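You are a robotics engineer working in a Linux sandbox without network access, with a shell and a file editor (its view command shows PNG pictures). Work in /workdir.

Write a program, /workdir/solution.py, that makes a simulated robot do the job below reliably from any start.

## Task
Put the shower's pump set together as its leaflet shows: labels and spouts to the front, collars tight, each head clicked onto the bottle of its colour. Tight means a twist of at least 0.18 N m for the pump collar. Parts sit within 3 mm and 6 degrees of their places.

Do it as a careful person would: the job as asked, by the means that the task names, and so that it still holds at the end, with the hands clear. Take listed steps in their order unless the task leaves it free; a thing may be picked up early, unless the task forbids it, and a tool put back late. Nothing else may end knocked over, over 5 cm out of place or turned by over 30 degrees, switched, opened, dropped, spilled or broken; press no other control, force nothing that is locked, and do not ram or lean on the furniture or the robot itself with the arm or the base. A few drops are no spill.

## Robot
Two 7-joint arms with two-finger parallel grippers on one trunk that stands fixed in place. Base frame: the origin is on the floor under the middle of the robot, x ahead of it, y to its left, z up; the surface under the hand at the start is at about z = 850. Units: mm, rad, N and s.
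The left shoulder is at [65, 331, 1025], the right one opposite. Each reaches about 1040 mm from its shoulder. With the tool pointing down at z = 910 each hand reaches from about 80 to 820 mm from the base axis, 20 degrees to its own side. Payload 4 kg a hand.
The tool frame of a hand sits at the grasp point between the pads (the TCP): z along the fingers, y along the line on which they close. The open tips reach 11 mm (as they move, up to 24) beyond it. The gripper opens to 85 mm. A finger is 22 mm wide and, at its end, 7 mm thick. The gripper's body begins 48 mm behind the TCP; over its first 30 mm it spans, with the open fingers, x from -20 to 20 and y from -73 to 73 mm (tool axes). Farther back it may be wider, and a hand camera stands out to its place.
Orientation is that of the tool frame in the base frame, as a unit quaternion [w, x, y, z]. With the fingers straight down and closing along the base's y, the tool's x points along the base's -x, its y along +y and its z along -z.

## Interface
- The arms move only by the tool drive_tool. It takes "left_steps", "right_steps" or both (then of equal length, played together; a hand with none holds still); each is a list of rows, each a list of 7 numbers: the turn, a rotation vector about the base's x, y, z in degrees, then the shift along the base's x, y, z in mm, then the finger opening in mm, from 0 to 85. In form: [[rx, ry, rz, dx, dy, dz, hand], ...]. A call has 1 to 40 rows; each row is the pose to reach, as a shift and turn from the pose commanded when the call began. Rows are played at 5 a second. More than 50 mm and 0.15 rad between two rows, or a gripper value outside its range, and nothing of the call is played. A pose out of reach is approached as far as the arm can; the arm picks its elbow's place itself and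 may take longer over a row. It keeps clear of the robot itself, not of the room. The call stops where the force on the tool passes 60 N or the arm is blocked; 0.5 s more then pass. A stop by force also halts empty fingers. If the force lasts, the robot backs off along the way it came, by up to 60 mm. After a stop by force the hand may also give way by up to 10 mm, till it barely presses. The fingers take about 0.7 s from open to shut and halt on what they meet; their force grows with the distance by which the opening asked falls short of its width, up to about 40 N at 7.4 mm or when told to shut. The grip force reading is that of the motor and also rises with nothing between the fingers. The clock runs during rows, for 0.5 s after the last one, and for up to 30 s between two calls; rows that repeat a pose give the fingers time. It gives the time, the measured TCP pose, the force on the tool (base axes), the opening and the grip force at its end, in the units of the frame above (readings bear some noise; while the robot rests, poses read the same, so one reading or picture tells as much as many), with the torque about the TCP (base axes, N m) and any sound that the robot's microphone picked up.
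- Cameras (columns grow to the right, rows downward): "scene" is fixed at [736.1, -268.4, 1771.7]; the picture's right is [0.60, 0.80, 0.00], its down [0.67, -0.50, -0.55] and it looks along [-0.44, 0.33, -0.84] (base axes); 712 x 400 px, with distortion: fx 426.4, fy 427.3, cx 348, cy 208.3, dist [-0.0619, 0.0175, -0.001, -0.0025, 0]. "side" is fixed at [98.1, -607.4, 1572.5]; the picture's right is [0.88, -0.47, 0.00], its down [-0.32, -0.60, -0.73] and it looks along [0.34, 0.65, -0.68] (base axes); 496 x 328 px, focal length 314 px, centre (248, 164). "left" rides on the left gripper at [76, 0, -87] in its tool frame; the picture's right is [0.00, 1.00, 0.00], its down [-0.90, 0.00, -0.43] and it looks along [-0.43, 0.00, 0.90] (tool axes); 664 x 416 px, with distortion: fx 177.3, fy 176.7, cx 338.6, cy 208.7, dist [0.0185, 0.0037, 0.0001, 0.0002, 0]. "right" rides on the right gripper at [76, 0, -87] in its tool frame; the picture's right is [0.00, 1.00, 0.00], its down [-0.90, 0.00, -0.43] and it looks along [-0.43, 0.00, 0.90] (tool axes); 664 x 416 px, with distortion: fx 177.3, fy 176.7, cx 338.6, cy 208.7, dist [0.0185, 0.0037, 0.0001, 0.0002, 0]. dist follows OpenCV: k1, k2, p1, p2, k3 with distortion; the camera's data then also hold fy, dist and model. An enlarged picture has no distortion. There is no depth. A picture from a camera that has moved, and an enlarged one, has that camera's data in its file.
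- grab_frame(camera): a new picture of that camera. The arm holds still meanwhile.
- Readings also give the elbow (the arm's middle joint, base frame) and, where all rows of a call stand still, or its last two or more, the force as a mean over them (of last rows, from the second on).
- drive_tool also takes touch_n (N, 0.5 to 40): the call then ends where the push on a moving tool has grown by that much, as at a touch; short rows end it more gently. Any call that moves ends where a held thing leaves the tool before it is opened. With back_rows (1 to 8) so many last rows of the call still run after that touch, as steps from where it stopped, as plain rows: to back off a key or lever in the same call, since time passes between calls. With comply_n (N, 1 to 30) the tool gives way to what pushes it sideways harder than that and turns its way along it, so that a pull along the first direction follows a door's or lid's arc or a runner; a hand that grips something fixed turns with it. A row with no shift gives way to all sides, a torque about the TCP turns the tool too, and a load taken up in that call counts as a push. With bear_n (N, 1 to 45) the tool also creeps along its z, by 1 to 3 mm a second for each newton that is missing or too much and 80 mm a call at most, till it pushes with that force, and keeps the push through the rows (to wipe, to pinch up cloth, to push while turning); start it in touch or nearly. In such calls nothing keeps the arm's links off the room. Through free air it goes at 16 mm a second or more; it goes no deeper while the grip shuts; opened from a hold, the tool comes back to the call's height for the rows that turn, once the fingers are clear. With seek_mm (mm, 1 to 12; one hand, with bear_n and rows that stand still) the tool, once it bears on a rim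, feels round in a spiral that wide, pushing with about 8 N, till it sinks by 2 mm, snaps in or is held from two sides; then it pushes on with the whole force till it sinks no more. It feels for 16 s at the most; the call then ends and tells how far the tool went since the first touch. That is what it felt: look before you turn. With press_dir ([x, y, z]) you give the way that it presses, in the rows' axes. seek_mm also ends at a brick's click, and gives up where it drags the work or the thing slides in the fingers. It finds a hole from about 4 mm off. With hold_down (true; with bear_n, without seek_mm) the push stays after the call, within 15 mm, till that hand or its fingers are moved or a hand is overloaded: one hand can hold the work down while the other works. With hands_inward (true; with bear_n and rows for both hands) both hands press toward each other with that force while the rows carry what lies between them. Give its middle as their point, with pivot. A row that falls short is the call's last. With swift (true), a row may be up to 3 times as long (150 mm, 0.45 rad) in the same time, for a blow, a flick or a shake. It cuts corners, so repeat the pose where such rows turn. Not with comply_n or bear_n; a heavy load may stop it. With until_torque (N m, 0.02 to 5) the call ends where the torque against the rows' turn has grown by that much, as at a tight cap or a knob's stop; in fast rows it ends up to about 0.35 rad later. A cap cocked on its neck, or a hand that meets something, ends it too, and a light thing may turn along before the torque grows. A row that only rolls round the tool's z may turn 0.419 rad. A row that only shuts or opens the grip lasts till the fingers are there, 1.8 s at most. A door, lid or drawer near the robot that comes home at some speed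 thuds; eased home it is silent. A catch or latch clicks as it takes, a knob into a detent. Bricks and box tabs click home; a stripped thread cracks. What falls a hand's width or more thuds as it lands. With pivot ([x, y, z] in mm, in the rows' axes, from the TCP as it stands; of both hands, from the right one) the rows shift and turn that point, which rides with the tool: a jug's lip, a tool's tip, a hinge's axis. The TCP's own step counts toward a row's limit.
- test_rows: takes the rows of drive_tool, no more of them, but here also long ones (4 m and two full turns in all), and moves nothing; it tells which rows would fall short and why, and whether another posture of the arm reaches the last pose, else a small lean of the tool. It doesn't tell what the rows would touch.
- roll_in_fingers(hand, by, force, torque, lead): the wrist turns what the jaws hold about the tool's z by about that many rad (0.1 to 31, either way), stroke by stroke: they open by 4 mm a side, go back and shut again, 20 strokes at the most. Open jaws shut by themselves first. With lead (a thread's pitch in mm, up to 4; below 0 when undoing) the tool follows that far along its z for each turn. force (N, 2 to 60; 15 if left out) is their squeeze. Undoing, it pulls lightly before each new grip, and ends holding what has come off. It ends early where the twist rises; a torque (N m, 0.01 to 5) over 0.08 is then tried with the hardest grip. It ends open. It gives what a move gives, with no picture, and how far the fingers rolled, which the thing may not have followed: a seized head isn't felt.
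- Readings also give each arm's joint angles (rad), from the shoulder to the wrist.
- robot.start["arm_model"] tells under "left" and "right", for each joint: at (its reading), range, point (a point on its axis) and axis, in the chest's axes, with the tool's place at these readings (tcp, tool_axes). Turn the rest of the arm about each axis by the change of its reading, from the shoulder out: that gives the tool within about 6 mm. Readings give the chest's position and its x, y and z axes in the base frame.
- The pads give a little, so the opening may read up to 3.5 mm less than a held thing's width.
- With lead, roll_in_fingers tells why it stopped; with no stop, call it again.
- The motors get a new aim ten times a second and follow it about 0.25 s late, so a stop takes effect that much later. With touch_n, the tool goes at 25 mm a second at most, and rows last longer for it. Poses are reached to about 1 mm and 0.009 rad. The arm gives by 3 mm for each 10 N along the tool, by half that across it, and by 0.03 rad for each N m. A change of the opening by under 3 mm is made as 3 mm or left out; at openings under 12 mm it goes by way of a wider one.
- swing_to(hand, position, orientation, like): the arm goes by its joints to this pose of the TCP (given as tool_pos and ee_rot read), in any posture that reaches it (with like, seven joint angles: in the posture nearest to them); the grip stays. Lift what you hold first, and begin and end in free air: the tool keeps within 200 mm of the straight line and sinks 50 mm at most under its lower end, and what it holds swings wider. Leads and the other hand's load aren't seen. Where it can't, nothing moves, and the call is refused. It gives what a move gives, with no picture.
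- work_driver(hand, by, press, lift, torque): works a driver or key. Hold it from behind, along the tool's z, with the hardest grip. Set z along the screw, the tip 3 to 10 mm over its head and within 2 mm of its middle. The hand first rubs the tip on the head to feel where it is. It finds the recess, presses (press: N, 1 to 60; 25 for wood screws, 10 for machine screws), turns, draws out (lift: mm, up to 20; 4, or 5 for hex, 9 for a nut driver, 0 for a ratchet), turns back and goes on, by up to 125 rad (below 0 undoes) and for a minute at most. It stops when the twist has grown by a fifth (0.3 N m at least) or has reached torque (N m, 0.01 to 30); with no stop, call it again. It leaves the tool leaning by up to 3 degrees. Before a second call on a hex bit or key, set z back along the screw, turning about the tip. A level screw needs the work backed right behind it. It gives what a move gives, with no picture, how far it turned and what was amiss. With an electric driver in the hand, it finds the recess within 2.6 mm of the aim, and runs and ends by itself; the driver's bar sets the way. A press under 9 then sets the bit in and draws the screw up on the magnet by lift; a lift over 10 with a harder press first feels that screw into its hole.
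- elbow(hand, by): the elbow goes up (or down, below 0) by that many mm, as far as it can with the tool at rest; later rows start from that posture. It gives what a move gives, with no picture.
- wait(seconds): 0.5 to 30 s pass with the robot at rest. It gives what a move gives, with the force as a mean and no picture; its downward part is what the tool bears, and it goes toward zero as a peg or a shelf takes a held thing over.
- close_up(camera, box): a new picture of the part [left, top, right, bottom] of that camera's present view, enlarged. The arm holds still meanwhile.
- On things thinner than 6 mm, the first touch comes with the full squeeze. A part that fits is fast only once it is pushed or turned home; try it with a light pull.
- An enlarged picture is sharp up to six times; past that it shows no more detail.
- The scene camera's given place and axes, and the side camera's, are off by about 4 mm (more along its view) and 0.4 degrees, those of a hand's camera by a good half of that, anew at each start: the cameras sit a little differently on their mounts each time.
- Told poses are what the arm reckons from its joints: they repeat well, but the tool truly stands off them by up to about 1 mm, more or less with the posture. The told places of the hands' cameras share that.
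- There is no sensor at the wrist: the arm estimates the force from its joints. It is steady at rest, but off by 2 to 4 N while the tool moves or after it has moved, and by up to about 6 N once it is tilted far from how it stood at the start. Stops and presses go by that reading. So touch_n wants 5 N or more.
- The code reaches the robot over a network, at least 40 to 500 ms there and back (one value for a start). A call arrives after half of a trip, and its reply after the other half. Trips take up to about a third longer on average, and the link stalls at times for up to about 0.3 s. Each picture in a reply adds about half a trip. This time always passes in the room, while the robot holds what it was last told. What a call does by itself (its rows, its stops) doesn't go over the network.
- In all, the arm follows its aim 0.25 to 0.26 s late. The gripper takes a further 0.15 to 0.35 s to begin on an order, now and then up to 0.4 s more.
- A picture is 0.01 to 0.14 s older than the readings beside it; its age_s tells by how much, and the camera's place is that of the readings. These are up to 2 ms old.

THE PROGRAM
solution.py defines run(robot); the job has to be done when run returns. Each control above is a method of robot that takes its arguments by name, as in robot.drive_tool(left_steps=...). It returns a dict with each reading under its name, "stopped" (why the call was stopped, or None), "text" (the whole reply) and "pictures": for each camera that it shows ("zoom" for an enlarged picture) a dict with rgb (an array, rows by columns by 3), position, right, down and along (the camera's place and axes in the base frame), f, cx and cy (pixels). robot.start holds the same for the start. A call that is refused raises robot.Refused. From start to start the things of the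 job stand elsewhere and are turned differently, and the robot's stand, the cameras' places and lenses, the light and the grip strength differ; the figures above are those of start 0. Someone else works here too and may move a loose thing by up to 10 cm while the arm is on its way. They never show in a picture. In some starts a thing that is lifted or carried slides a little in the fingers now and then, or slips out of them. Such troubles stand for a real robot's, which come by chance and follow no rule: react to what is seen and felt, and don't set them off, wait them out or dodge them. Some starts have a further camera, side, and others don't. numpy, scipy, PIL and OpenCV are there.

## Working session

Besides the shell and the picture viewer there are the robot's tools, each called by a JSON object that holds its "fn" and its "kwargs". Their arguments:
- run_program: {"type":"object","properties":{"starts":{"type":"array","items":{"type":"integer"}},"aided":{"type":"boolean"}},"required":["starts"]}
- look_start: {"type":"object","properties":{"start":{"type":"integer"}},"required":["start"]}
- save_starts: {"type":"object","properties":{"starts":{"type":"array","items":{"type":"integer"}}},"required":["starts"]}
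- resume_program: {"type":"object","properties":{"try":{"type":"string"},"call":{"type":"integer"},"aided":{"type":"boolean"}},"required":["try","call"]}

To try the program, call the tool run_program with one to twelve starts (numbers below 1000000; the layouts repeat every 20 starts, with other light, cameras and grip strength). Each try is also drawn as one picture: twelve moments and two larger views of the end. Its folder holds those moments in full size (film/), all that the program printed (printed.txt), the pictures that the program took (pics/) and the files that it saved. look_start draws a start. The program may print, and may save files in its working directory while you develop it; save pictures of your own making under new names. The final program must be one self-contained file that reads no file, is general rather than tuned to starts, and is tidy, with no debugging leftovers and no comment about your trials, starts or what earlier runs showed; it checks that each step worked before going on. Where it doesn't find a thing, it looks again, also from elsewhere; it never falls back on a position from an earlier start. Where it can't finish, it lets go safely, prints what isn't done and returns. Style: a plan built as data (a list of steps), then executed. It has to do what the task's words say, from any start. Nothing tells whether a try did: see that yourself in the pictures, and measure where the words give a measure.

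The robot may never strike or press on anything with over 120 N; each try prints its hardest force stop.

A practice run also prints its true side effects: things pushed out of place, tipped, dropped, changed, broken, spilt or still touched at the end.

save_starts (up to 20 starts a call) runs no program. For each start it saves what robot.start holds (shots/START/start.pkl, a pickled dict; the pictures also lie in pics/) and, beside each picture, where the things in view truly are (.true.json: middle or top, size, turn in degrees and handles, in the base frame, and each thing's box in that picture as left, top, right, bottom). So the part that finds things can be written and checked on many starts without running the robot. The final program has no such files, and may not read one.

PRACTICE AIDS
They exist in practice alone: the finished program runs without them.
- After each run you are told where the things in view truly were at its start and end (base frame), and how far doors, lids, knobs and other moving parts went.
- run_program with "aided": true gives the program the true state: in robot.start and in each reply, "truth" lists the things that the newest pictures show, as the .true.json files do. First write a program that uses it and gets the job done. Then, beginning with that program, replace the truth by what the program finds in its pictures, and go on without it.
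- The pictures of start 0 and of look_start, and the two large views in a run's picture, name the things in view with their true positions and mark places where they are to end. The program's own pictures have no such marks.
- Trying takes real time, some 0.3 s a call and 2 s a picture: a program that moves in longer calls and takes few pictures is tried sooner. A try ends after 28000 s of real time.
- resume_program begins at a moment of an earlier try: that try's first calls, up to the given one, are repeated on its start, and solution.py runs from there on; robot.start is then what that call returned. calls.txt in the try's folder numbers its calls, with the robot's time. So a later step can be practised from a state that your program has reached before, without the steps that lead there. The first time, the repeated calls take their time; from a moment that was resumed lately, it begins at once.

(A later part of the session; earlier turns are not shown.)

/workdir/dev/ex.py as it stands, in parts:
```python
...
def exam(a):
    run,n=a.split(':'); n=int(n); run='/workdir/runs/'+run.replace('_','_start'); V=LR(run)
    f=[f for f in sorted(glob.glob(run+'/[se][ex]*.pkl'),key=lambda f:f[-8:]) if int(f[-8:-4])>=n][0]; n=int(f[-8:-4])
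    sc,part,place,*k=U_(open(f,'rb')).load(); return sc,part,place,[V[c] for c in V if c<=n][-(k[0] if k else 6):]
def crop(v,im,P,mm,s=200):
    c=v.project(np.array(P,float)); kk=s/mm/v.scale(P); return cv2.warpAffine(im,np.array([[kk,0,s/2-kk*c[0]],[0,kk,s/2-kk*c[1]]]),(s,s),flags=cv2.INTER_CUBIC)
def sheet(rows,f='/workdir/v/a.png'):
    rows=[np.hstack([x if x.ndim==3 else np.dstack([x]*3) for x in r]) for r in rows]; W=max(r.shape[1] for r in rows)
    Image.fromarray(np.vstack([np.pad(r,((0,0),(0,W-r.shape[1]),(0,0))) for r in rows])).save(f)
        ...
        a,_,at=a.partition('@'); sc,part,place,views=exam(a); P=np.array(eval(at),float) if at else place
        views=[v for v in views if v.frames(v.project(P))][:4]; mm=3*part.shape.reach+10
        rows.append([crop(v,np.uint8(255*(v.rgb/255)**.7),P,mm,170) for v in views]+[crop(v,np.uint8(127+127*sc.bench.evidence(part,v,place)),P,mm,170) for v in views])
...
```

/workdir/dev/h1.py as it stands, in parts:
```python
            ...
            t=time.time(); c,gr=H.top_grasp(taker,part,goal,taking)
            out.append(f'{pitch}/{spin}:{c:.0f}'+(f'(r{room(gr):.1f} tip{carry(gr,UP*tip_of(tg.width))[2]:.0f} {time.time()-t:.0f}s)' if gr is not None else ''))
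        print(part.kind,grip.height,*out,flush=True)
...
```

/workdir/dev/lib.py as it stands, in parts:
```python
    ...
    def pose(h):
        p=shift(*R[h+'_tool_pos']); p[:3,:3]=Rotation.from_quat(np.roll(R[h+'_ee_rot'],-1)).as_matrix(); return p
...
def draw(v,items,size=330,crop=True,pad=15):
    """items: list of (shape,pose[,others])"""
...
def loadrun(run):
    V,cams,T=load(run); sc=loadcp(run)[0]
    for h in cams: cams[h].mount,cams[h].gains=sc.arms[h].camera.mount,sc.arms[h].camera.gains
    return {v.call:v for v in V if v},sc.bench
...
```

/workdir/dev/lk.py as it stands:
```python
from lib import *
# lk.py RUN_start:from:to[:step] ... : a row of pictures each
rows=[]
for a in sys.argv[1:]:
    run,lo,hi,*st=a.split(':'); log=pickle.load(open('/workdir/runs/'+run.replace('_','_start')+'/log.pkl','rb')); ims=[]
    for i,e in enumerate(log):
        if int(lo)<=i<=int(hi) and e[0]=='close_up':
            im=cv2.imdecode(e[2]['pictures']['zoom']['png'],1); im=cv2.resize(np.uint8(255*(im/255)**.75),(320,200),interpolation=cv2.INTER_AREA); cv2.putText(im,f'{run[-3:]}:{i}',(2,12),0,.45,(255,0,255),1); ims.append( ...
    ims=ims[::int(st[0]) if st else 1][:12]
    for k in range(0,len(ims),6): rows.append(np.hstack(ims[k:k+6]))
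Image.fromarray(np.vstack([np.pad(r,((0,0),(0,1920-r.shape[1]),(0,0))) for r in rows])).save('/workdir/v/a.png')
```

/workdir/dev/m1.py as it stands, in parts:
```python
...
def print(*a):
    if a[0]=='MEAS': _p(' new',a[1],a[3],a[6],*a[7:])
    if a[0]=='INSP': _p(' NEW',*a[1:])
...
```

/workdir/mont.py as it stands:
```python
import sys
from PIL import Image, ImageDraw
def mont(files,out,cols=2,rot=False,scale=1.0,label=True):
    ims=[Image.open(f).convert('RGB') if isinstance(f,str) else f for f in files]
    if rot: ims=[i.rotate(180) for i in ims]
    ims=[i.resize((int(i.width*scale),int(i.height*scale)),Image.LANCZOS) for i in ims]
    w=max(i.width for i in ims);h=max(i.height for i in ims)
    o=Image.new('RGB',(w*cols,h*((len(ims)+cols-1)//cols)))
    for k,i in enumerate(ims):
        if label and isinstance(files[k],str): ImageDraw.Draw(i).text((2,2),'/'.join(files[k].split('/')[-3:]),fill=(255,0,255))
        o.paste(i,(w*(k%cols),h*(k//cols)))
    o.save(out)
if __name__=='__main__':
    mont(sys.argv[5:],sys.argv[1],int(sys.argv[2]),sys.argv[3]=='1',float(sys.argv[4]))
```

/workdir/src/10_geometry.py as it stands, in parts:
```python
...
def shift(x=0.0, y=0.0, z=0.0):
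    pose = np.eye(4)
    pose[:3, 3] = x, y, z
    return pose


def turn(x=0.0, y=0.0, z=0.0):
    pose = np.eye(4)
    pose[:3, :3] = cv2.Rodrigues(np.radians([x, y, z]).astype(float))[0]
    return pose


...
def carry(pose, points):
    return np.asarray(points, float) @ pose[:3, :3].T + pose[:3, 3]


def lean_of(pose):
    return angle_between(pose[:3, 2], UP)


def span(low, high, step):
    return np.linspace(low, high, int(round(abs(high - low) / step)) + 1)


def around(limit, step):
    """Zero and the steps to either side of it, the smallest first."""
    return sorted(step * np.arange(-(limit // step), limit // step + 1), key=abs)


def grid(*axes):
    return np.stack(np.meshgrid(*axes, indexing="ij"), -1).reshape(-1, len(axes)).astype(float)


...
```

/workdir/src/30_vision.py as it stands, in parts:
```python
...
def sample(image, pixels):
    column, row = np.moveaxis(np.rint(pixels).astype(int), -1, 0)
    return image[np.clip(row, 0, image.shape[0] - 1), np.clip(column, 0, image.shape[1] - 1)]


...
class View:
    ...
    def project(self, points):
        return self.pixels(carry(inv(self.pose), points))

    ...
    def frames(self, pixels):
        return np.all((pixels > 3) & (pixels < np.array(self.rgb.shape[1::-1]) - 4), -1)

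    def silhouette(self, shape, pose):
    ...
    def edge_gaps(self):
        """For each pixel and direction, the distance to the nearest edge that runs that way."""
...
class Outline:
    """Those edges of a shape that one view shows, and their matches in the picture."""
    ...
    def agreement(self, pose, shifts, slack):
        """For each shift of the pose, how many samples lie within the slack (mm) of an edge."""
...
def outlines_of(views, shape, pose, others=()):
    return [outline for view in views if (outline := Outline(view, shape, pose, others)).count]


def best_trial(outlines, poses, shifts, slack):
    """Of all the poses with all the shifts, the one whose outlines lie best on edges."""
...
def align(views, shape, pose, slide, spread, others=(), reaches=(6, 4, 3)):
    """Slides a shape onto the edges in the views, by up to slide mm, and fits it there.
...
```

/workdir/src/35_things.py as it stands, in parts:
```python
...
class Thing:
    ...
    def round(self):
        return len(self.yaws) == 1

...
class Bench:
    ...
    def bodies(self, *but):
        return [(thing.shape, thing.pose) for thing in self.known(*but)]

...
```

```bash
cd /workdir; rm -f v/*.png; f(){ awk -v a=$2 -v b=$3 '/^   # /{n=$2} n>=a && n<=b && !/^   # /{print n, substr($0,1,150)}' runs/048_start$1/out.txt | grep -v "^[0-9]* homed\|TRUTH"; }; f 235 601 760; echo; f 304 601 650; echo; f 302 137 361; echo; f 311 252 440; echo; f 313 142 282;  echo; f 304 207 375
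```

```text
601 DROP orange head 0.7 [ 357.94  -58.03 1037.05] lean [0.1  0.03] yaw 70.8
602 Could not yet trial the orange head of the orange bottle: FORCED DROP.
602 STEP trial the orange head of the orange bottle [real 2324 cpu 516]
615 SEEN orange head [ 482.5  -235.31  864.28] 0.64
618 EXAM orange head [ 495.68 -237.28  855.14] lean [0. 0.] yaw -99.7 0.64
618 SEEN orange head [288.08   6.05 896.74] 0.63
630 EXAM orange head [281.01  14.67 868.14] lean [0.02 0.01] yaw 127.9 1.07
630 FOUND orange head [281.01  14.67 868.14] lean [0.02 0.01] yaw 127.9
630 sweep [251.16 -26.34 875.26] lean [-0.  0.] yaw -30.0 [10.   17.32] [5] [real 2417 cpu 553]
636 Could not yet trial the orange head of the orange bottle: the orange head had to be pushed clear first.
636 STEP trial the orange head of the orange bottle [real 2443 cpu 553]
648 SEEN orange head [276.43  17.13 859.14] 0.9
663 EXAM orange head [288.89  23.76 868.14] lean [0.02 0.01] yaw 119.0 1.07
663 FOUND orange head [288.89  23.76 868.14] lean [0.02 0.01] yaw 119.0
663 grasp right 37.1 3 [ -0.     0.   -16.66] lean [-127.28 -127.28] yaw 135.0
667 PICK orange head [288.89  23.76 868.14] lean [0.02 0.01] yaw 119.0 moved [0. 0. 0.] 0.0
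670 Could not yet trial the orange head of the orange bottle: the right hand was held up on its way.
670 STEP trial the orange head of the orange bottle [real 2555 cpu 598]
682 SEEN orange head [276.43  16.98 859.14] 0.95
697 EXAM orange head [288.8   23.84 868.14] lean [0.02 0.01] yaw 119.2 1.1
697 FOUND orange head [288.8   23.84 868.14] lean [0.02 0.01] yaw 119.2
697 grasp right 45.0 3 [ -0.     0.   -16.66] lean [-127.28 -127.28] yaw 135.0
703 PICK orange head [288.8   23.84 868.14] lean [0.02 0.01] yaw 119.2 moved [0. 0. 0.] 0.0
706 Could not yet trial the orange head of the orange bottle: the right hand was held up on its way.
706 STEP trial the orange head of the orange bottle [real 2692 cpu 651]
718 SEEN orange head [276.43  16.97 859.14] 0.91
733 EXAM orange head [288.9   24.   868.14] lean [0.02 0.01] yaw 119.0 1.04
733 FOUND orange head [288.9   24.   868.14] lean [0.02 0.01] yaw 119.0
733 grasp right 53.0 3 [ -0.     0.   -16.66] lean [-127.28 -127.28] yaw 135.0
737 PICK orange head [288.9   24.   868.14] lean [0.02 0.01] yaw 119.0 moved [0. 0. 0.] 0.0
740 Could not yet trial the orange head of the orange bottle: the right hand was held up on its way.
740 STEP trial the orange head of the orange bottle [real 2822 cpu 698]
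752 SEEN orange head [276.49  17.18 859.14] 0.9

601 DROP orange head 0.89 [ 363.58    0.11 1037.35] lean [ 0.1  -0.12] yaw -45.3
602 Could not yet trial the orange head of the orange bottle: FORCED DROP.
602 STEP trial the orange head of the orange bottle [real 2591 cpu 440]
614 SEEN orange head [365.49 -31.59 901.99] 1.07
624 EXAM orange head [352.59 -42.34 903.6 ] lean [ 17.84 133.95] yaw -46.1 1.05
624 FOUND orange head [352.59 -42.34 903.6 ] lean [ 17.84 133.95] yaw -46.1
624 Could not yet trial the orange head of the orange bottle: the fingers cannot get at the orange head.
624 STEP trial the orange head of the orange bottle [real 2701 cpu 485]
635 SEEN orange head [365.46 -31.36 901.81] 1.15
645 EXAM orange head [352.57 -42.21 903.29] lean [ 18.68 134.13] yaw -45.4 1.04
645 FOUND orange head [352.57 -42.21 903.29] lean [ 18.68 134.13] yaw -45.4
645 Could not yet trial the orange head of the orange bottle: the fingers cannot get at the orange head.
645 STEP trial the orange head of the orange bottle [real 2834 cpu 532]

137 DROP collar 0.76 [ 358.89  -67.91 1037.  ] lean [-0.04 -0.06] yaw 0.4
138 Could not yet trial the collar of the green bottle: FORCED DROP.
138 STEP trial the collar of the green bottle [real 423 cpu 53]
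150 SEEN collar [357.21 -79.56 885.32] 0.7
165 EXAM collar [356.04 -84.96 883.76] lean [ 70.63 -55.78] yaw -128.3 0.78
165 FOUND collar [356.04 -84.96 883.76] lean [ 70.63 -55.78] yaw -128.3
165 sweep [322.35 -77.33 910.65] lean [-0. -0.] yaw 45.0 [ 24.75 -24.75] [3] [real 570 cpu 98]
171 Could not yet trial the collar of the green bottle: the collar had to be pushed clear first.
171 STEP trial the collar of the green bottle [real 611 cpu 98]
183 SEEN collar [354.44 -94.65 878.53] 0.68
195 EXAM collar [336.76 -72.17 868.02] lean [-0.03  0.09] yaw -0.0 0.73
195 FOUND collar [336.76 -72.17 868.02] lean [-0.03  0.09] yaw -0.0
195 grasp right 43.2 9 [-3.11 -3.11 25.41] lean [ 10.61 -10.61] yaw 45.0
201 PICK collar [333.82 -74.48 868.02] lean [-0.03  0.1 ] yaw 2.0 moved [-2.94 -2.3   0.  ] 0.65
204 Could not yet trial the collar of the green bottle: the right hand was held up on its way.
204 STEP trial the collar of the green bottle [real 786 cpu 141]
216 SEEN collar [277.98 -56.17 886.5 ] 0.62
230 EXAM collar [277.5  -49.12 868.02] lean [ 0.01 -0.  ] yaw -0.0 0.65
230 SEEN collar [352.67 -97.5  883.85] 0.57
242 EXAM collar [332.51 -70.09 868.05] lean [-0.01 -0.01] yaw 0.0 0.72
242 FOUND collar [332.51 -70.09 868.05] lean [-0.01 -0.01] yaw 0.0
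242 grasp right 44.4 9 [-3.11 -3.11 25.41] lean [ 10.61 -10.61] yaw 45.0
248 PICK collar [330.87 -69.69 868.05] lean [-0.01  0.  ] yaw -4.0 moved [-1.64  0.4  -0.  ] 0.61
251 Could not yet trial the collar of the green bottle: the right hand was held up on its way.
251 STEP trial the collar of the green bottle [real 1034 cpu 197]
263 SEEN collar [268.84 -65.68 878.54] 0.58
275 EXAM collar [284.18 -50.87 868.04] lean [0.01 0.05] yaw 0.0 0.64
275 SEEN collar [356.38 -96.7  878.54] 0.54
288 EXAM collar [359.68 -85.89 883.76] lean [ 77.98 -44.94] yaw -120.0 0.7
302 SEEN collar [275.08 -76.06 878.76] 0.5
314 EXAM collar [275.74 -63.58 868.04] lean [-0. -0.] yaw -7.1 0.66
327 SEEN collar [261.16 -54.57 887.16] 0.67
340 EXAM collar [264.94 -47.39 868.03] lean [ 0.02 -0.  ] yaw -0.0 0.64
340 SEEN collar [341.42 -80.73 880.75] 0.6
353 EXAM collar [344.1  -82.75 883.94] lean [48.22 75.99] yaw -32.4 0.8
353 FOUND collar [344.1  -82.75 883.94] lean [48.22 75.99] yaw -32.4
353 grasp right 7.4 6 [-17.08  -6.4    6.  ] lean [ 45.   -77.94] yaw 93.4
357 PICK collar [341.67 -79.54 883.93] lean [55.15 71.11] yaw -35.7 moved [-2.43  3.21 -0.  ] 0.65
361 Could not yet trial the collar of the green bottle: the fingers did not get hold of the collar.
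361 STEP trial the collar of the green bottle [real 1528 cpu 315]
361 Could not yet trial the collar of the green bottle: FORCED END.
361 STEP trial the collar of the green bottle [real 1528 cpu 315]
361 Could not yet trial the collar of the green bottle: FORCED END.
361 Could not trial the collar of the green bottle
361 STEP trial the orange head of the orange bottle [real 1528 cpu 315]
361 grasp right 3.7 10 [-0.    0.   26.66] lean [-0. -0.] yaw 75.0

252 DROP collar 0.84 [ 389.89   38.45 1037.37] lean [-0.11  0.28] yaw -14.8
253 Could not yet trial the collar of the green bottle: FORCED DROP.
253 STEP trial the collar of the green bottle [real 865 cpu 131]
277 SEEN collar [384.31 -89.66 865.48] 0.89
289 EXAM collar [385.1  -92.81 875.97] lean [-0.    0.02] yaw -177.9 0.73
289 FOUND collar [385.1  -92.81 875.97] lean [-0.    0.02] yaw -177.9
289 grasp right 0.3 6 [ -0.     0.   -11.99] lean [ -90.   -155.88] yaw 150.0
293 PICK collar [383.42 -90.2  875.97] lean [-176.65   34.48] yaw 179.1 moved [-1.68  2.6  -0.  ] 0.51
297 Could not yet trial the collar of the green bottle: the fingers did not get hold of the collar.
297 STEP trial the collar of the green bottle [real 1053 cpu 168]
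309 SEEN collar [382.33 -90.57 865.46] 0.63
321 EXAM collar [383.94 -90.82 875.97] lean [-0.    0.02] yaw -172.0 0.66
321 SEEN collar [377.6   80.61 973.71] 0.5
333 EXAM collar [382.52  94.58 883.87] lean [-34.7   83.04] yaw 22.7 0.61
345 SEEN collar [384.04 -94.62 865.47] 1.04
357 EXAM collar [384.78 -92.45 875.97] lean [-0.    0.02] yaw -179.9 0.73
357 FOUND collar [384.78 -92.45 875.97] lean [-0.    0.02] yaw -179.9
357 grasp right 8.3 6 [ -0.     0.   -11.99] lean [ -90.   -155.88] yaw 150.0
361 PICK collar [383.29 -90.4  875.97] lean [170.66 -57.19] yaw 176.1 moved [-1.49  2.04 -0.  ] 0.55
365 Could not yet trial the collar of the green bottle: the fingers did not get hold of the collar.
365 STEP trial the collar of the green bottle [real 1384 cpu 238]
388 SEEN collar [384.67 -89.88 865.44] 0.92
400 EXAM collar [383.3  -90.32 875.97] lean [-0.    0.02] yaw -174.3 0.66
400 SEEN collar [ 370.24 -112.69  865.47] 0.61
413 EXAM collar [384.24 -92.23 875.97] lean [-0.    0.02] yaw -178.3 0.74
413 FOUND collar [384.24 -92.23 875.97] lean [-0.    0.02] yaw -178.3
413 grasp right 16.3 6 [ -0.     0.   -11.99] lean [ -90.   -155.88] yaw 150.0
419 PICK collar [382.61 -89.33 875.97] lean [-102.2   148.16] yaw 177.8 moved [-1.63  2.9   0.  ] 0.55
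423 Could not yet trial the collar of the green bottle: the fingers did not get hold of the collar.
423 STEP trial the collar of the green bottle [real 1628 cpu 290]

142 DROP collar 0.71 [ 367.49 -142.48 1037.5 ] lean [-0.1   0.14] yaw -30.2
143 Could not yet trial the collar of the green bottle: FORCED DROP.
143 STEP trial the collar of the green bottle [real 438 cpu 54]
155 SEEN collar [ 431.95 -140.24  878.55] 0.62
167 EXAM collar [ 422.06 -117.35  868.06] lean [-0.02 -0.02] yaw 0.0 0.67
167 SEEN collar [ 441.7  -112.72  878.56] 0.61
181 EXAM collar [ 434.67 -120.78  868.06] lean [ 0.02 -0.  ] yaw -0.0 0.58
196 SEEN collar [  81.92 -400.94  865.87] 0.6
204 EXAM collar [  57.44 -375.8   865.96] lean [89.78 -6.26] yaw -94.0 0.63
218 SEEN collar [ 170.52 -210.69  868.17] 0.83
227 EXAM collar [ 159.08 -238.17  871.06] lean [0.   0.02] yaw 178.2 0.77
227 FOUND collar [ 159.08 -238.17  871.06] lean [0.   0.02] yaw 178.2
227 grasp right 0.9 6 [ -4.5    1.2  -11.38] lean [ -42.71 -159.38] yaw 165.0
231 PICK collar [ 162.02 -235.47  871.06] lean [160.04 -82.36] yaw 174.2 moved [2.94 2.7  0.  ] 0.38
232 Could not yet trial the collar of the green bottle: the collar is no longer where it was.
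232 STEP trial the collar of the green bottle [real 831 cpu 147]
242 SEEN collar [ 156.5  -249.42  860.57] 0.55
250 EXAM collar [ 160.15 -265.19  865.96] lean [87.23 22.14] yaw -75.8 0.72
250 FOUND collar [ 160.15 -265.19  865.96] lean [87.23 22.14] yaw -75.8
250 grasp right 5.4 6 [-16.78   4.5    1.34] lean [ -27.18 -101.42] yaw 165.0
254 PICK collar [ 159.23 -267.62  865.96] lean [88.7  15.22] yaw -81.7 moved [-0.92 -2.43 -0.  ] 0.66
258 Could not yet trial the collar of the green bottle: the fingers did not get hold of the collar.
258 STEP trial the collar of the green bottle [real 929 cpu 171]
268 SEEN collar [  4.29 -36.03 860.56] 0.56
280 EXAM collar [-34.39  -8.88 865.96] lean [-82.  -37.1] yaw 114.3 0.9
280 FOUND collar [-34.39  -8.88 865.96] lean [-82.  -37.1] yaw 114.3
280 Could not yet trial the collar of the green bottle: the fingers cannot get at the collar.
280 STEP trial the collar of the green bottle [real 1043 cpu 217]

207 DROP collar 0.84 [ 413.17  -53.74 1036.66] lean [0.18 0.05] yaw -45.1
208 Could not yet trial the collar of the green bottle: FORCED DROP.
208 STEP trial the collar of the green bottle [real 675 cpu 102]
221 SEEN collar [ 217.32 -164.44  860.62] 0.53
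236 EXAM collar [ 182.75 -186.11  866.02] lean [-10.32 -89.41] yaw 173.4 0.58
249 SEEN collar [ 198.51 -338.43  860.62] 0.52
257 EXAM collar [ 169.13 -370.13  871.12] lean [0.   0.02] yaw 173.0 0.27
274 SEEN collar [ 422.15 -134.59  890.49] 0.51
288 EXAM collar [ 440.5  -138.96  868.1 ] lean [-0.05 -0.  ] yaw 0.0 0.59
315 SEEN collar [388.48 -90.   878.62] 0.63
332 EXAM collar [388.49 -84.63 868.1 ] lean [-0.02 -0.02] yaw 0.0 0.65
332 SEEN collar [368.38 -74.67 883.93] 0.6
347 EXAM collar [379.18 -76.3  896.32] lean [131.07 -70.91] yaw 69.4 0.64
375 Could not yet trial the collar of the green bottle: the collar was not found.
375 STEP trial the collar of the green bottle [real 1550 cpu 266]
375 Could not yet trial the collar of the green bottle: FORCED END.
375 STEP trial the collar of the green bottle [real 1550 cpu 266]
375 Could not yet trial the collar of the green bottle: FORCED END.
375 STEP trial the collar of the green bottle [real 1550 cpu 266]
375 Could not yet trial the collar of the green bottle: FORCED END.
375 STEP trial the collar of the green bottle [real 1550 cpu 266]
375 Could not yet trial the collar of the green bottle: FORCED END.
375 STEP trial the collar of the green bottle [real 1550 cpu 266]
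375 Could not yet trial the collar of the green bottle: FORCED END.
375 Could not trial the collar of the green bottle
375 STEP trial the orange head of the orange bottle [real 1550 cpu 266]
375 grasp right 3.4 10 [-0.    0.   26.66] lean [-0. -0.] yaw 60.0
```

```bash
cd /workdir/dev; rm -f ../v/*.png; python ex.py 048_235:630@281,14,859 048_235:663@277,17,859 048_304:624 048_302:165 048_302:195@350,-90,880 048_311:289 048_313:167@368,-152,907 048_307:160@356,-23,878 048_309:330@408,-11,878; python lk.py 2>/dev/null; grep -n "^   # \(66[4-9]\|670\)" ../runs/048_start235/out.txt | cut -c1-260; grep "^   # \(29[4-7]\)" ../runs/048_start311/out.txt | cut -c1-260
```

```text
827:   # 664 drive r  t 1557.6 [288.1, 23.6, 1031.5] F [2.7, -1.0, -0.4] Tz 0.13 op 32.0 0.0 j7 -1.07 
828:   # 665 drive r  t 1559.2 [289.1, 23.7, 969.6] F [1.2, -0.4, 0.8] Tz 0.14 op 32.0 0.1 j7 -1.021 
829:   # 666 drive r {'touch_n': 8} t 1561.9 [288.8, 23.3, 925.1] F [1.6, -2.2, 1.7] Tz 0.26 op 32.0 0.0 j7 -0.983 
830:   # 667 pic right [real 2549 cpu 598]
832:   # 668 drive r {'touch_n': 8} t 1565.0 [288.3, 23.9, 890.8] F [0.3, 0.0, 1.4] Tz 0.13 op 32.3 0.2 j7 -0.951 stopped in row 9 (right hand): touch
833:   # 669 drive r {'touch_n': 8} t 1566.7 [288.4, 24.3, 890.8] F [0.5, -0.1, 0.8] Tz 0.08 op 32.3 0.5 j7 -0.951 stopped in row 4 (right hand): touch
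834:   # 670 drive r  t 1568.8 [288.0, 24.0, 1032.8] F [2.4, 0.6, 1.4] Tz -0.04 op 32.0 0.1 j7 -1.086 
   # 294 drive r {'touch_n': 8} t 645.2 [383.2, -90.5, 888.2] F [-0.4, 1.2, 1.3] Tz 0.12 op 42.3 0.1 j7 0.223 head pan, tilt: [0.08, 1.005]
   # 295 drive r  t 647.2 [383.4, -90.8, 888.5] F [-0.8, 0.5, 4.0] Tz 0.13 op 34.5 37.9 j7 0.223 head pan, tilt: [0.08, 1.005]
   # 296 drive r  t 648.9 [383.2, -90.4, 887.5] F [-0.3, 1.3, 1.2] Tz 0.15 op 44.4 0.1 j7 0.225 head pan, tilt: [0.08, 1.005]
   # 297 drive r  t 651.1 [383.3, -90.3, 1033.0] F [-1.6, 3.8, 1.4] Tz 0.06 op 44.4 0.1 j7 0.072 head pan, tilt: [0.08, 1.005]Traceback (most recent call last):
  File "/workdir/dev/ex.py", line 20, in <module>
    sheet(rows)
    ~~~~~^^^^^^
  File "/workdir/dev/ex.py", line 12, in sheet
    rows=[np.hstack([x if x.ndim==3 else np.dstack([x]*3) for x in r]) for r in rows]; W=max(r.shape[1] for r in rows)
          ~~~~~~~~~^^^^^^^^^^^^^^^^^^^^^^^^^^^^^^^^^^^^^^^^^^^^^^^^^^^
    return _nx.concatenate(arrs, 1, dtype=dtype, casting=casting)
           ~~~~~~~~~~~~~~~^^^^^^^^^^^^^^^^^^^^^^^^^^^^^^^^^^^^^^^
ValueError: need at least one array to concatenate
```

View /workdir/v/a.png

```text
The path /workdir/v/a.png does not exist. Please provide a valid path.
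```

```bash
cd /workdir/dev; cat lib.py | sed -n '30,60p'; sed -i 's/views=\[v for v in views if v.frames(v.project(P))\]\[:4\]; mm=/views=[v for v in views if v.frames(v.project(P))][:4] or views[:1]; mm=/' ex.py; python ex.py 048_235:630@281,14,859 048_235:663@277,17,859 048_304:624 048_302:165 048_302:195@350,-90,880 048_311:289 048_313:155@368,-152,907 048_307:150@356,-23,878 048_309:332
```

```text
SURVEYS=sorted(glob.glob('/workdir/runs/00[78]_*'))
def dimfit(make,d0,sig,obs,pose_spread=(1,1,0,0,0,0),rounds=3,reaches=(5,3,3)):
    """obs: list of (views,pose). Fits dims by keeping the sample count fixed (make must give equal counts)."""
    d=np.array(d0,float); obs=[list(o) for o in obs]
    for it in range(rounds):
        sh=make(d); sens=[make(d+np.eye(len(d))[k]*1e-4) for k in range(len(d))]; H=np.diag(1/np.square(sig)); g=H@(d-d0); allr=[]
        for o in obs:
            o[1],_=align(o[0],sh,o[1],1,pose_spread,reaches=reaches); T=o[1]; R=[];J=[]
            for v in o[0]:
                P,t,ok=sh.contour(T,v.eye); ok&=v.frames(v.project(P)); ok[ok]=~v.hand.hides(v.tool,P[ok],v.eye,.3); ok[ok]=~sh.hides(T,P[ok],v.eye); ol=Outline(v,sh,T)
                if not ol.count: continue
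                ol.match(inv(v.pose)@T,reaches[min(it,len(reaches)-1)])
                f=lambda s,T:np.sum((v.project(s.contour(T,v.eye)[0][ok])-ol.matches)*ol.normals,1)[ol.matched]
                r=f(sh,T); R.append(r); J.append(np.array([(f(s,T)-r)/1e-4 for s in sens]+[(f(sh,nudged(T,np.eye(6)[k]*1e-4))-r)/1e-4 for k in range(6) if pose_spread[k]]).T)
            if not R: continue
            r=np.concatenate(R);J=np.vstack(J); w=1/(1+(r/(2 if it<2 else 1))**2)**2; A=J.T@(J*w[:,None]); b=J.T@(w*r); n=len(d); K=A[:n,n:]@inv(A[n:,n:]+1e-3*np.eye(len(A)-n))
            H+=A[:n,:n]-K@A[n:,:n]; g+=b[:n]-K@b[n:]; allr.append(r)
        d=d-np.linalg.solve(H,g)
    return d,np.median(abs(np.concatenate(allr))),obs
def loadcal(run):
    V,cams,T=load(run); c,things,table=pickle.load(open(run+'/state.pkl','rb'))
    for h in cams: cams[h].mount,cams[h].gains=c[h]
    return V,things,T
def toolat(run,call,h):
    R={}
    for e in pickle.load(open(run+'/log.pkl','rb'))[:call+1]: R.update(e[2])
    p=shift(*R[h+'_tool_pos']); p[:3,:3]=Rotation.from_quat(np.roll(R[h+'_ee_rot'],-1)).as_matrix(); return p,R[h+'_opening']
def dots(v,P,col=(0,255,255)):
    im=v.rgb.copy(); uv=v.project(P)
    for p in uv[v.frames(uv)]: im[int(round(p[1])),int(round(p[0]))]=col
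    return Image.fromarray(im)
```

View /workdir/v/a.png

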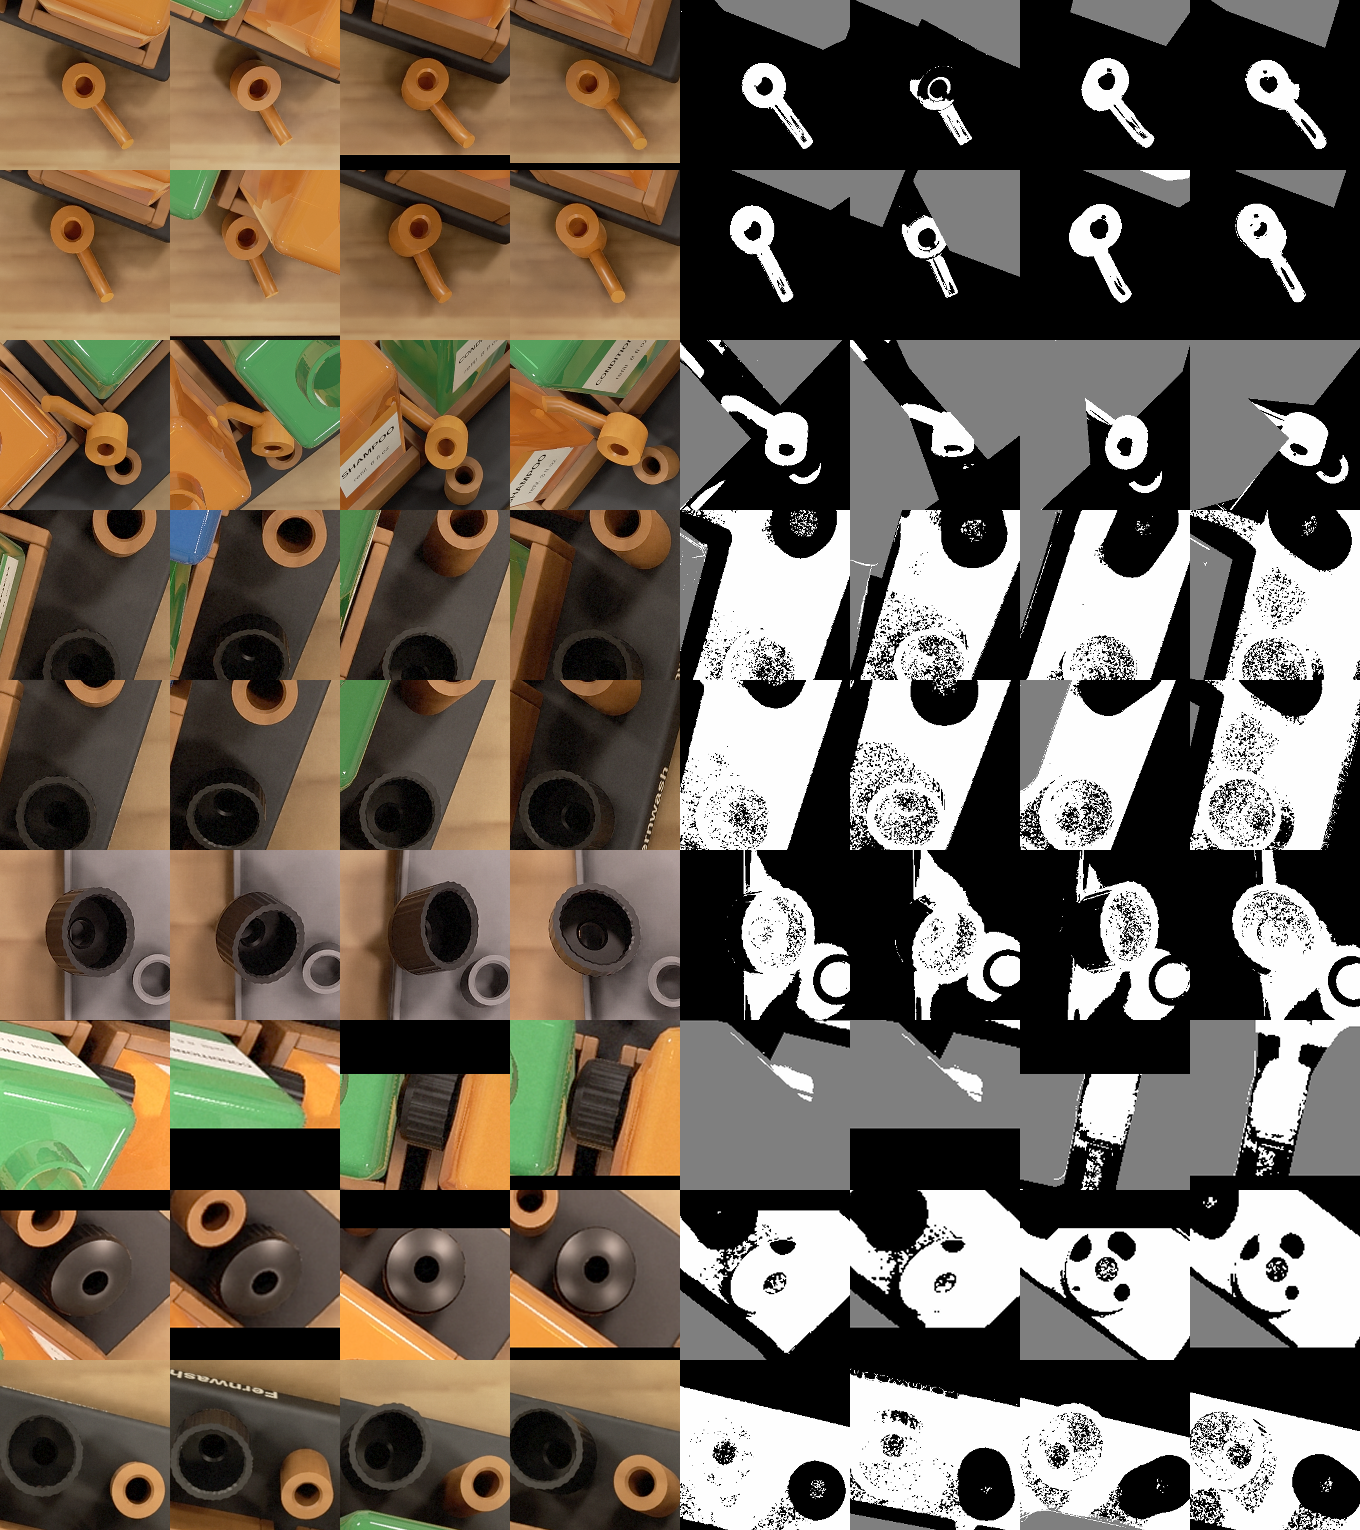

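```bash
cd /workdir
sed -n '1,/^class Block/p' src/10_geometry.py; sed -n '60,100p' dev/lib.py
```

```text
"""Puts the shower's pump set together as its leaflet shows.

The hand cameras find the caddy and the parts by fitting their shapes to close-ups. One hand fits each
part while the other one watches. make_plan lists the steps; run carries them out and checks each.
"""

import contextlib
import functools
import itertools
from dataclasses import dataclass, field

import cv2
import numpy as np
from scipy.optimize import minimize
from scipy.spatial import ConvexHull
from scipy.spatial.transform import Rotation

# ---------------------------------------------------------------------------
# Geometry. Lengths are in mm, angles in degrees, poses are 4 x 4 matrices.
# ---------------------------------------------------------------------------

UP = np.array([0.0, 0.0, 1.0])
norm = np.linalg.norm
inv = np.linalg.inv


def unit(v):
    return v / (norm(v, axis=-1, keepdims=True) + 1e-12)


def wrap(angle):
    return (angle + 180.0) % 360.0 - 180.0


def heading(v):
    return float(np.degrees(np.arctan2(v[1], v[0])))


def angle_between(a, b):
    return float(np.degrees(np.arccos(np.clip(unit(a) @ unit(b), -1.0, 1.0))))


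def shift(x=0.0, y=0.0, z=0.0):
    pose = np.eye(4)
    pose[:3, 3] = x, y, z
    return pose


def turn(x=0.0, y=0.0, z=0.0):
    pose = np.eye(4)
    pose[:3, :3] = cv2.Rodrigues(np.radians([x, y, z]).astype(float))[0]
    return pose


def turn_vector(pose):
    return Rotation.from_matrix(pose[:3, :3]).as_rotvec(degrees=True)


def turn_onto(a, b):
    """The least turn that takes direction a to direction b."""
    return turn(*(unit(np.cross(a, b)) * angle_between(a, b)))


def carry(pose, points):
    return np.asarray(points, float) @ pose[:3, :3].T + pose[:3, 3]


def lean_of(pose):
    return angle_between(pose[:3, 2], UP)


def span(low, high, step):
    return np.linspace(low, high, int(round(abs(high - low) / step)) + 1)


def around(limit, step):
    """Zero and the steps to either side of it, the smallest first."""
    return sorted(step * np.arange(-(limit // step), limit // step + 1), key=abs)


def grid(*axes):
    return np.stack(np.meshgrid(*axes, indexing="ij"), -1).reshape(-1, len(axes)).astype(float)


# An edge is a table of samples: point, tangent, radius, slope. Where the radius
# is not zero, the point lies on the axis of a round body and the edge is that
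# body's outline as the camera sees it.


def line(a, b, r0=0.0, r1=0.0, step=1.2):
    a, b = np.array(a, float), np.array(b, float)
    length = norm(b - a)
    count = max(2, int(length / step))
    t = ((np.arange(count) + 0.5) / count)[:, None]
    slope = (abs(r1) - abs(r0)) / length
    return np.hstack([a + t * (b - a), 0 * t + unit(b - a), r0 + t * (r1 - r0), 0 * t + slope])


def flanks(a, b, r0, r1, step=1.2):
    return np.vstack([line(a, b, r0, r1, step), line(a, b, -r0, -r1, step)])


def ring(z, r, x=0.0, y=0.0, step=1.2):
    t = np.linspace(0, 2 * np.pi, max(12, int(2 * np.pi * r / step)), endpoint=False)
    c, s, o = np.cos(t), np.sin(t), 0 * t
    return np.stack([x + r * c, y + r * s, z + o, -s, c, o, o, o], 1)


def polygon(corners, step=3.0):
    return np.vstack([line(a, b, step=step) for a, b in zip(corners, np.roll(corners, 1, 0))])


def rectangle(x, y, z, half_x, half_y, step=3.0):
    signs = ((-1, -1), (1, -1), (1, 1), (-1, 1))
    return polygon([(x + i * half_x, y + j * half_y, z) for i, j in signs], step)


class Rod:
    """A solid cylinder or cut cone from a to b; plain numbers are heights on the z axis."""

    def __init__(self, a, b, r0, r1=None):
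        self.a, self.b = (UP * end if np.isscalar(end) else np.array(end, float) for end in (a, b))
        self.r0, self.r1 = r0, r0 if r1 is None else r1
        self.length, self.axis = norm(self.b - self.a), unit(self.b - self.a)

    def distance(self, points):
        offset = points - self.a
        along = offset @ self.axis
        radial = np.sqrt(np.maximum(np.einsum("...i,...i", offset, offset) - along**2, 0))
        side = radial - self.r0 - (self.r1 - self.r0) * np.clip(along / self.length, 0, 1)
        end = np.maximum(-along, along - self.length)
        return np.where((side > 0) & (end > 0), np.hypot(side, end), np.maximum(side, end))

    def outline(self):
        return [flanks(self.a, self.b, self.r0, self.r1)]

    def surface(self):
        step = max(4.0, max(self.r0, self.r1) / 3.5)
        frame = shift(*self.a) @ turn_onto(UP, self.axis)
        heights = span(0, self.length, min(step, self.length))
        rings = [(z, np.interp(z, (0, self.length), (self.r0, self.r1))) for z in heights]
        rings += [(z, r) for z, top in (rings[0], rings[-1]) for r in np.arange(step / 2, top, step)]
        return carry(frame, np.vstack([ring(z, r, step=step)[:, :3] for z, r in rings]))


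class Block:
    return Image.fromarray(im)
def plane(v,T,u,w,ur,wr,k=4,g=10,o=(0,0,0)):
    """rectify plane spanned by local axes u (right), w (up) of pose T"""
    a,b=np.meshgrid(np.arange(*ur,1/k),np.arange(wr[1],wr[0],-1/k)); P=carry(T,a[...,None]*np.array(u)+b[...,None]*np.array(w)+o)
    im=cv2.remap(v.rgb,np.float32(v.project(P)),None,cv2.INTER_CUBIC); im=np.uint8(255*(im/255)**.6); ov=im.copy()
    for x in range(int(np.ceil(ur[0]/g))*g,int(ur[1]),g): X=int((x-ur[0])*k); cv2.line(ov,(X,0),(X,9999),(0,255,255)); cv2.putText(im,str(x),(X-8,10),0,.35,(0,0,255))
    for z in range(int(np.ceil(wr[0]/g))*g,int(wr[1]),g): Y=int((wr[1]-z)*k); cv2.line(ov,(0,Y),(9999,Y),(0,255,255)); cv2.putText(im,str(z),(0,Y+3),0,.35,(0,0,255))
    return Image.fromarray(cv2.addWeighted(im,.75,ov,.25,0))
def facing(v,T):
    d=carry(inv(T),v.eye); return unit(np.array([-d[1],d[0],0]))
class U_(pickle.Unpickler):
    def persistent_load(s,k): return {} if k in('robot','readings') else globals()[k]
def loadcp(run,n=None):
    fs=sorted(glob.glob(run+'/cp*.pkl')); f=fs[0] if n is None else [x for x in fs if int(x[-8:-4])<=n][-1]
    return U_(open(f,'rb')).load()
def loadrun(run):
    V,cams,T=load(run); sc=loadcp(run)[0]
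    for h in cams: cams[h].mount,cams[h].gains=sc.arms[h].camera.mount,sc.arms[h].camera.gains
    return {v.call:v for v in V if v},sc.bench
def fmt(p): return f"{p[:3,3]} lean {turn_vector(turn_onto(UP,p[:3,2]))[:2]} yaw {heading(p[:,0]):.1f}"
```

```bash
cd /workdir/dev; rm -f ../v/*.png; cat > e20.py <<'E'
from ex import *
import lib
def sup(outlines,pose,slack):
    hits=sum(o.agreement(pose,np.zeros((1,3)),slack)[0] for o in outlines); return hits/max(12,sum(o.votes.clip(0).sum() for o in outlines)+60)
def traced(b,thing,views,rests,shifts):
    out=[]; others=b.bodies(thing)
    for rest in rests:
        ol=outlines_of(views,thing.shape,rest,others); p=best_trial(ol,[rest],shifts,1.0); out.append((sup(ol,p,1.0),p))
    return sorted(out,key=lambda o:-o[0])
rows=[]
for a in sys.argv[1:]:
    a,_,mode=a.partition('@'); sc,part,place,views=exam(a); b=sc.bench; sh=part.shape; t=time.time()
    if mode=='s':
        rests=[]
        for x,y,z in [*((x,-35,18) for x in range(-100,101,40)),(-38,5,42),(-38,40,42),(38,5,42),(38,40,42)]:
            for lean,yaws in ((0,[0]),(180,[0]),(90,range(0,360,20) if z<30 else (0,180))):
                for yaw in yaws:
                    r=turn(z=yaw)@turn(y=lean)@shift(*-sh.middle); rests.append(b.caddy.pose@shift(x,y,z-carry(r,sh.skin)[:,2].min())@r)
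        T=traced(b,part,views,rests,grid(around(20,2),around(20,2),[0]))
    else:
        rests=[shift(*place)@turn(z=yaw)@turn(y=lean)@shift(*-sh.middle) for lean in range(0,181,20) for yaw in np.linspace(0,360,1+int(18*np.sin(np.radians(lean))),endpoint=False)]
        T=traced(b,part,views,rests,grid(around(10,2),around(10,2),around(6,2)))
    print(a,len(rests),f'{time.time()-t:.0f}s',end=' '); R=[]
    for s,p in T[:5]:
        for _ in range(2): p,share=align(views,sh,p,2,(2,2,2,5,5,5),b.bodies(part),(8,6,4,3))
        R.append((share,s,p))
    R.sort(key=lambda r:-r[0]); print(*[f"{s:.2f}>{sh_:.2f}@{carry(p,sh.middle).round()}/{lean_of(p):.0f}" for sh_,s,p in R[:4]],flush=True)
    p=R[0][2]; V=[v for v in views if Outline(v,sh,p,b.bodies(part)).count>20][:4]
    rows.append([np.uint8(255*(np.array(draw(v,[(sh,p,b.bodies(part))],170))/255)**.6) for v in V]+[crop(v,np.uint8(255*(v.edge_gaps().min(2)<0.5)),carry(p,sh.middle),60,170) for v in V] or [np.zeros((170,170,3),np.uint8)])
sheet(rows)
E
python e20.py 048_307:150@s 048_313:155@s 048_235:343@s 048_318:160@s 048_302:183@s 048_304:221@s 048_309:332 048_311:289
```

```text
048_307:150 136 23s 0.75>0.83@[357. -23. 877.]/1 0.44>0.56@[364.  87. 908.]/91 0.51>0.53@[356. -24. 875.]/175 0.45>0.38@[354. -21. 880.]/93
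048_313:155 136 20s 0.64>0.70@[ 368. -151.  908.]/93 0.61>0.61@[ 364. -153.  908.]/90 0.50>0.60@[ 366. -148.  908.]/87 0.49>0.45@[455. -81. 879.]/86
048_235:343 136 21s 0.59>0.74@[358.  32. 907.]/92 0.59>0.73@[360.  37. 907.]/84 0.51>0.52@[358.  35. 903.]/177 0.47>0.47@[329.  46. 910.]/90
048_318:160 136 21s 0.57>0.75@[ 536. -104.  907.]/99 0.50>0.70@[ 536. -100.  906.]/81 0.56>0.59@[523. -23. 908.]/89 0.48>0.58@[523. -23. 907.]/89
048_302:183 136 24s 0.75>0.88@[331. -78. 878.]/178 0.62>0.60@[330. -79. 879.]/6 0.54>0.51@[332. -80. 885.]/91 0.57>0.50@[335. -82. 884.]/93
048_304:221 136 24s 0.47>0.77@[379. -14. 904.]/85 0.44>0.61@[396.  -9. 909.]/83 0.46>0.57@[386. -15. 909.]/94 0.45>0.47@[396.  -9. 908.]/87
048_309:332 108 23s 0.59>0.48@[421. -15. 878.]/161 0.58>0.37@[424. -18. 873.]/143 0.57>0.37@[412. -18. 872.]/140 0.60>0.36@[413. -19. 873.]/137
048_311:289 108 22s 0.74>0.78@[385. -90. 868.]/152 0.78>0.78@[385. -90. 867.]/152 0.76>0.74@[385. -89. 868.]/149 0.72>0.61@[385. -90. 868.]/144
```

View /workdir/v/a.png

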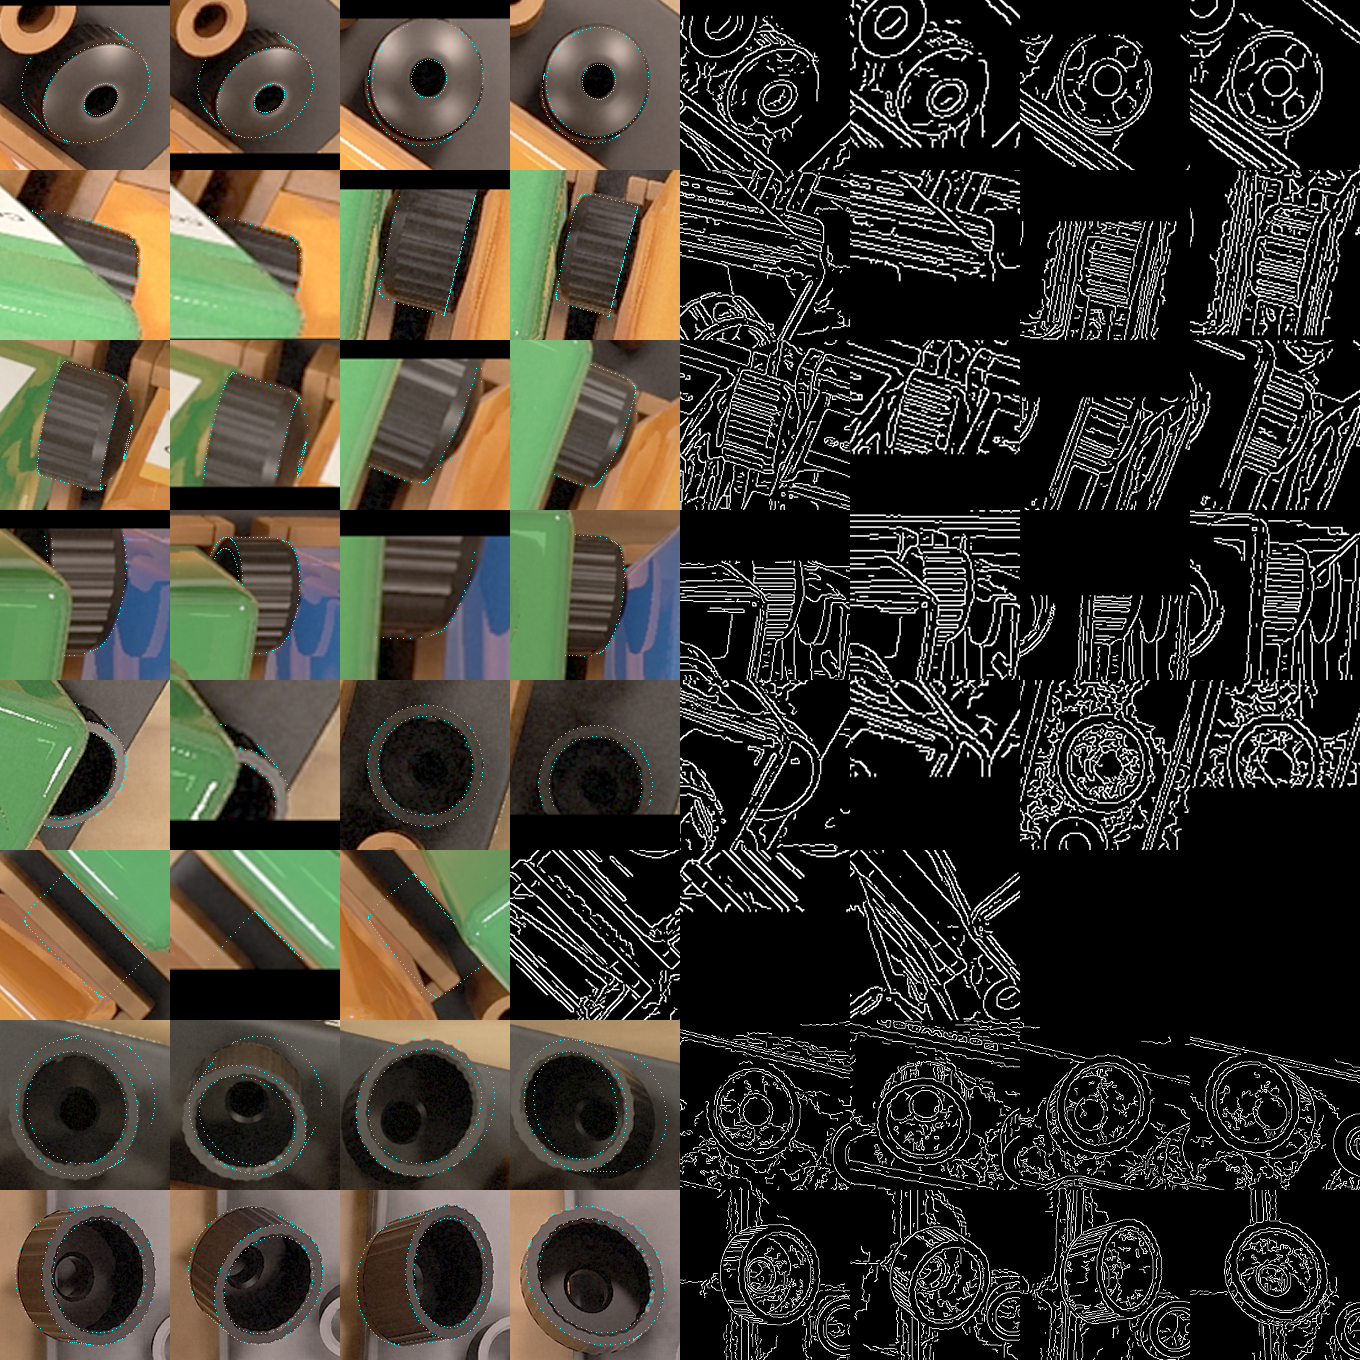

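```bash
cd /workdir/dev; rm -f ../v/*.png; cat > e21.py <<'E'
from ex import *
rows=[]
for r in sorted(glob.glob('/workdir/runs/048*')):
    V,b=loadrun(r); vs=[V[c] for c in sorted(V)[:4]]; tx=[t.pose[0,3] for t in b.trays.values()]
    P=grid(span(60,400,2),span(-400,400,4),[b.table]); tot=0;n=1e-3
    for v in vs:
        px=v.project(P); ok=v.frames(px)&(sample(v.silhouette(v.hand,v.tool),px)==0); tot=tot+ok[:,None]*sample(v.rgb*v.camera.gains,px); n=n+ok[:,None]
    im=(tot/n).reshape(171,201,3); prof=np.median(im[:,50:150].mean(2),1); k=np.argmax(prof[3:]-prof[:-3])
    print(r[-3:],np.round(tx),60+2*k+3)
    rows.append(np.uint8(im.clip(0,255))[::-1,::-1])
sheet([rows])
E
python e21.py
```

```text
235 [401. 400.] 227
302 [349. 350.] 177
304 [401. 401.] 227
307 [352. 353.] 177
309 [351. 361.] 177
311 [400. 410.] 227
313 [352. 351.] 177
318 [454. 457.] 251
```

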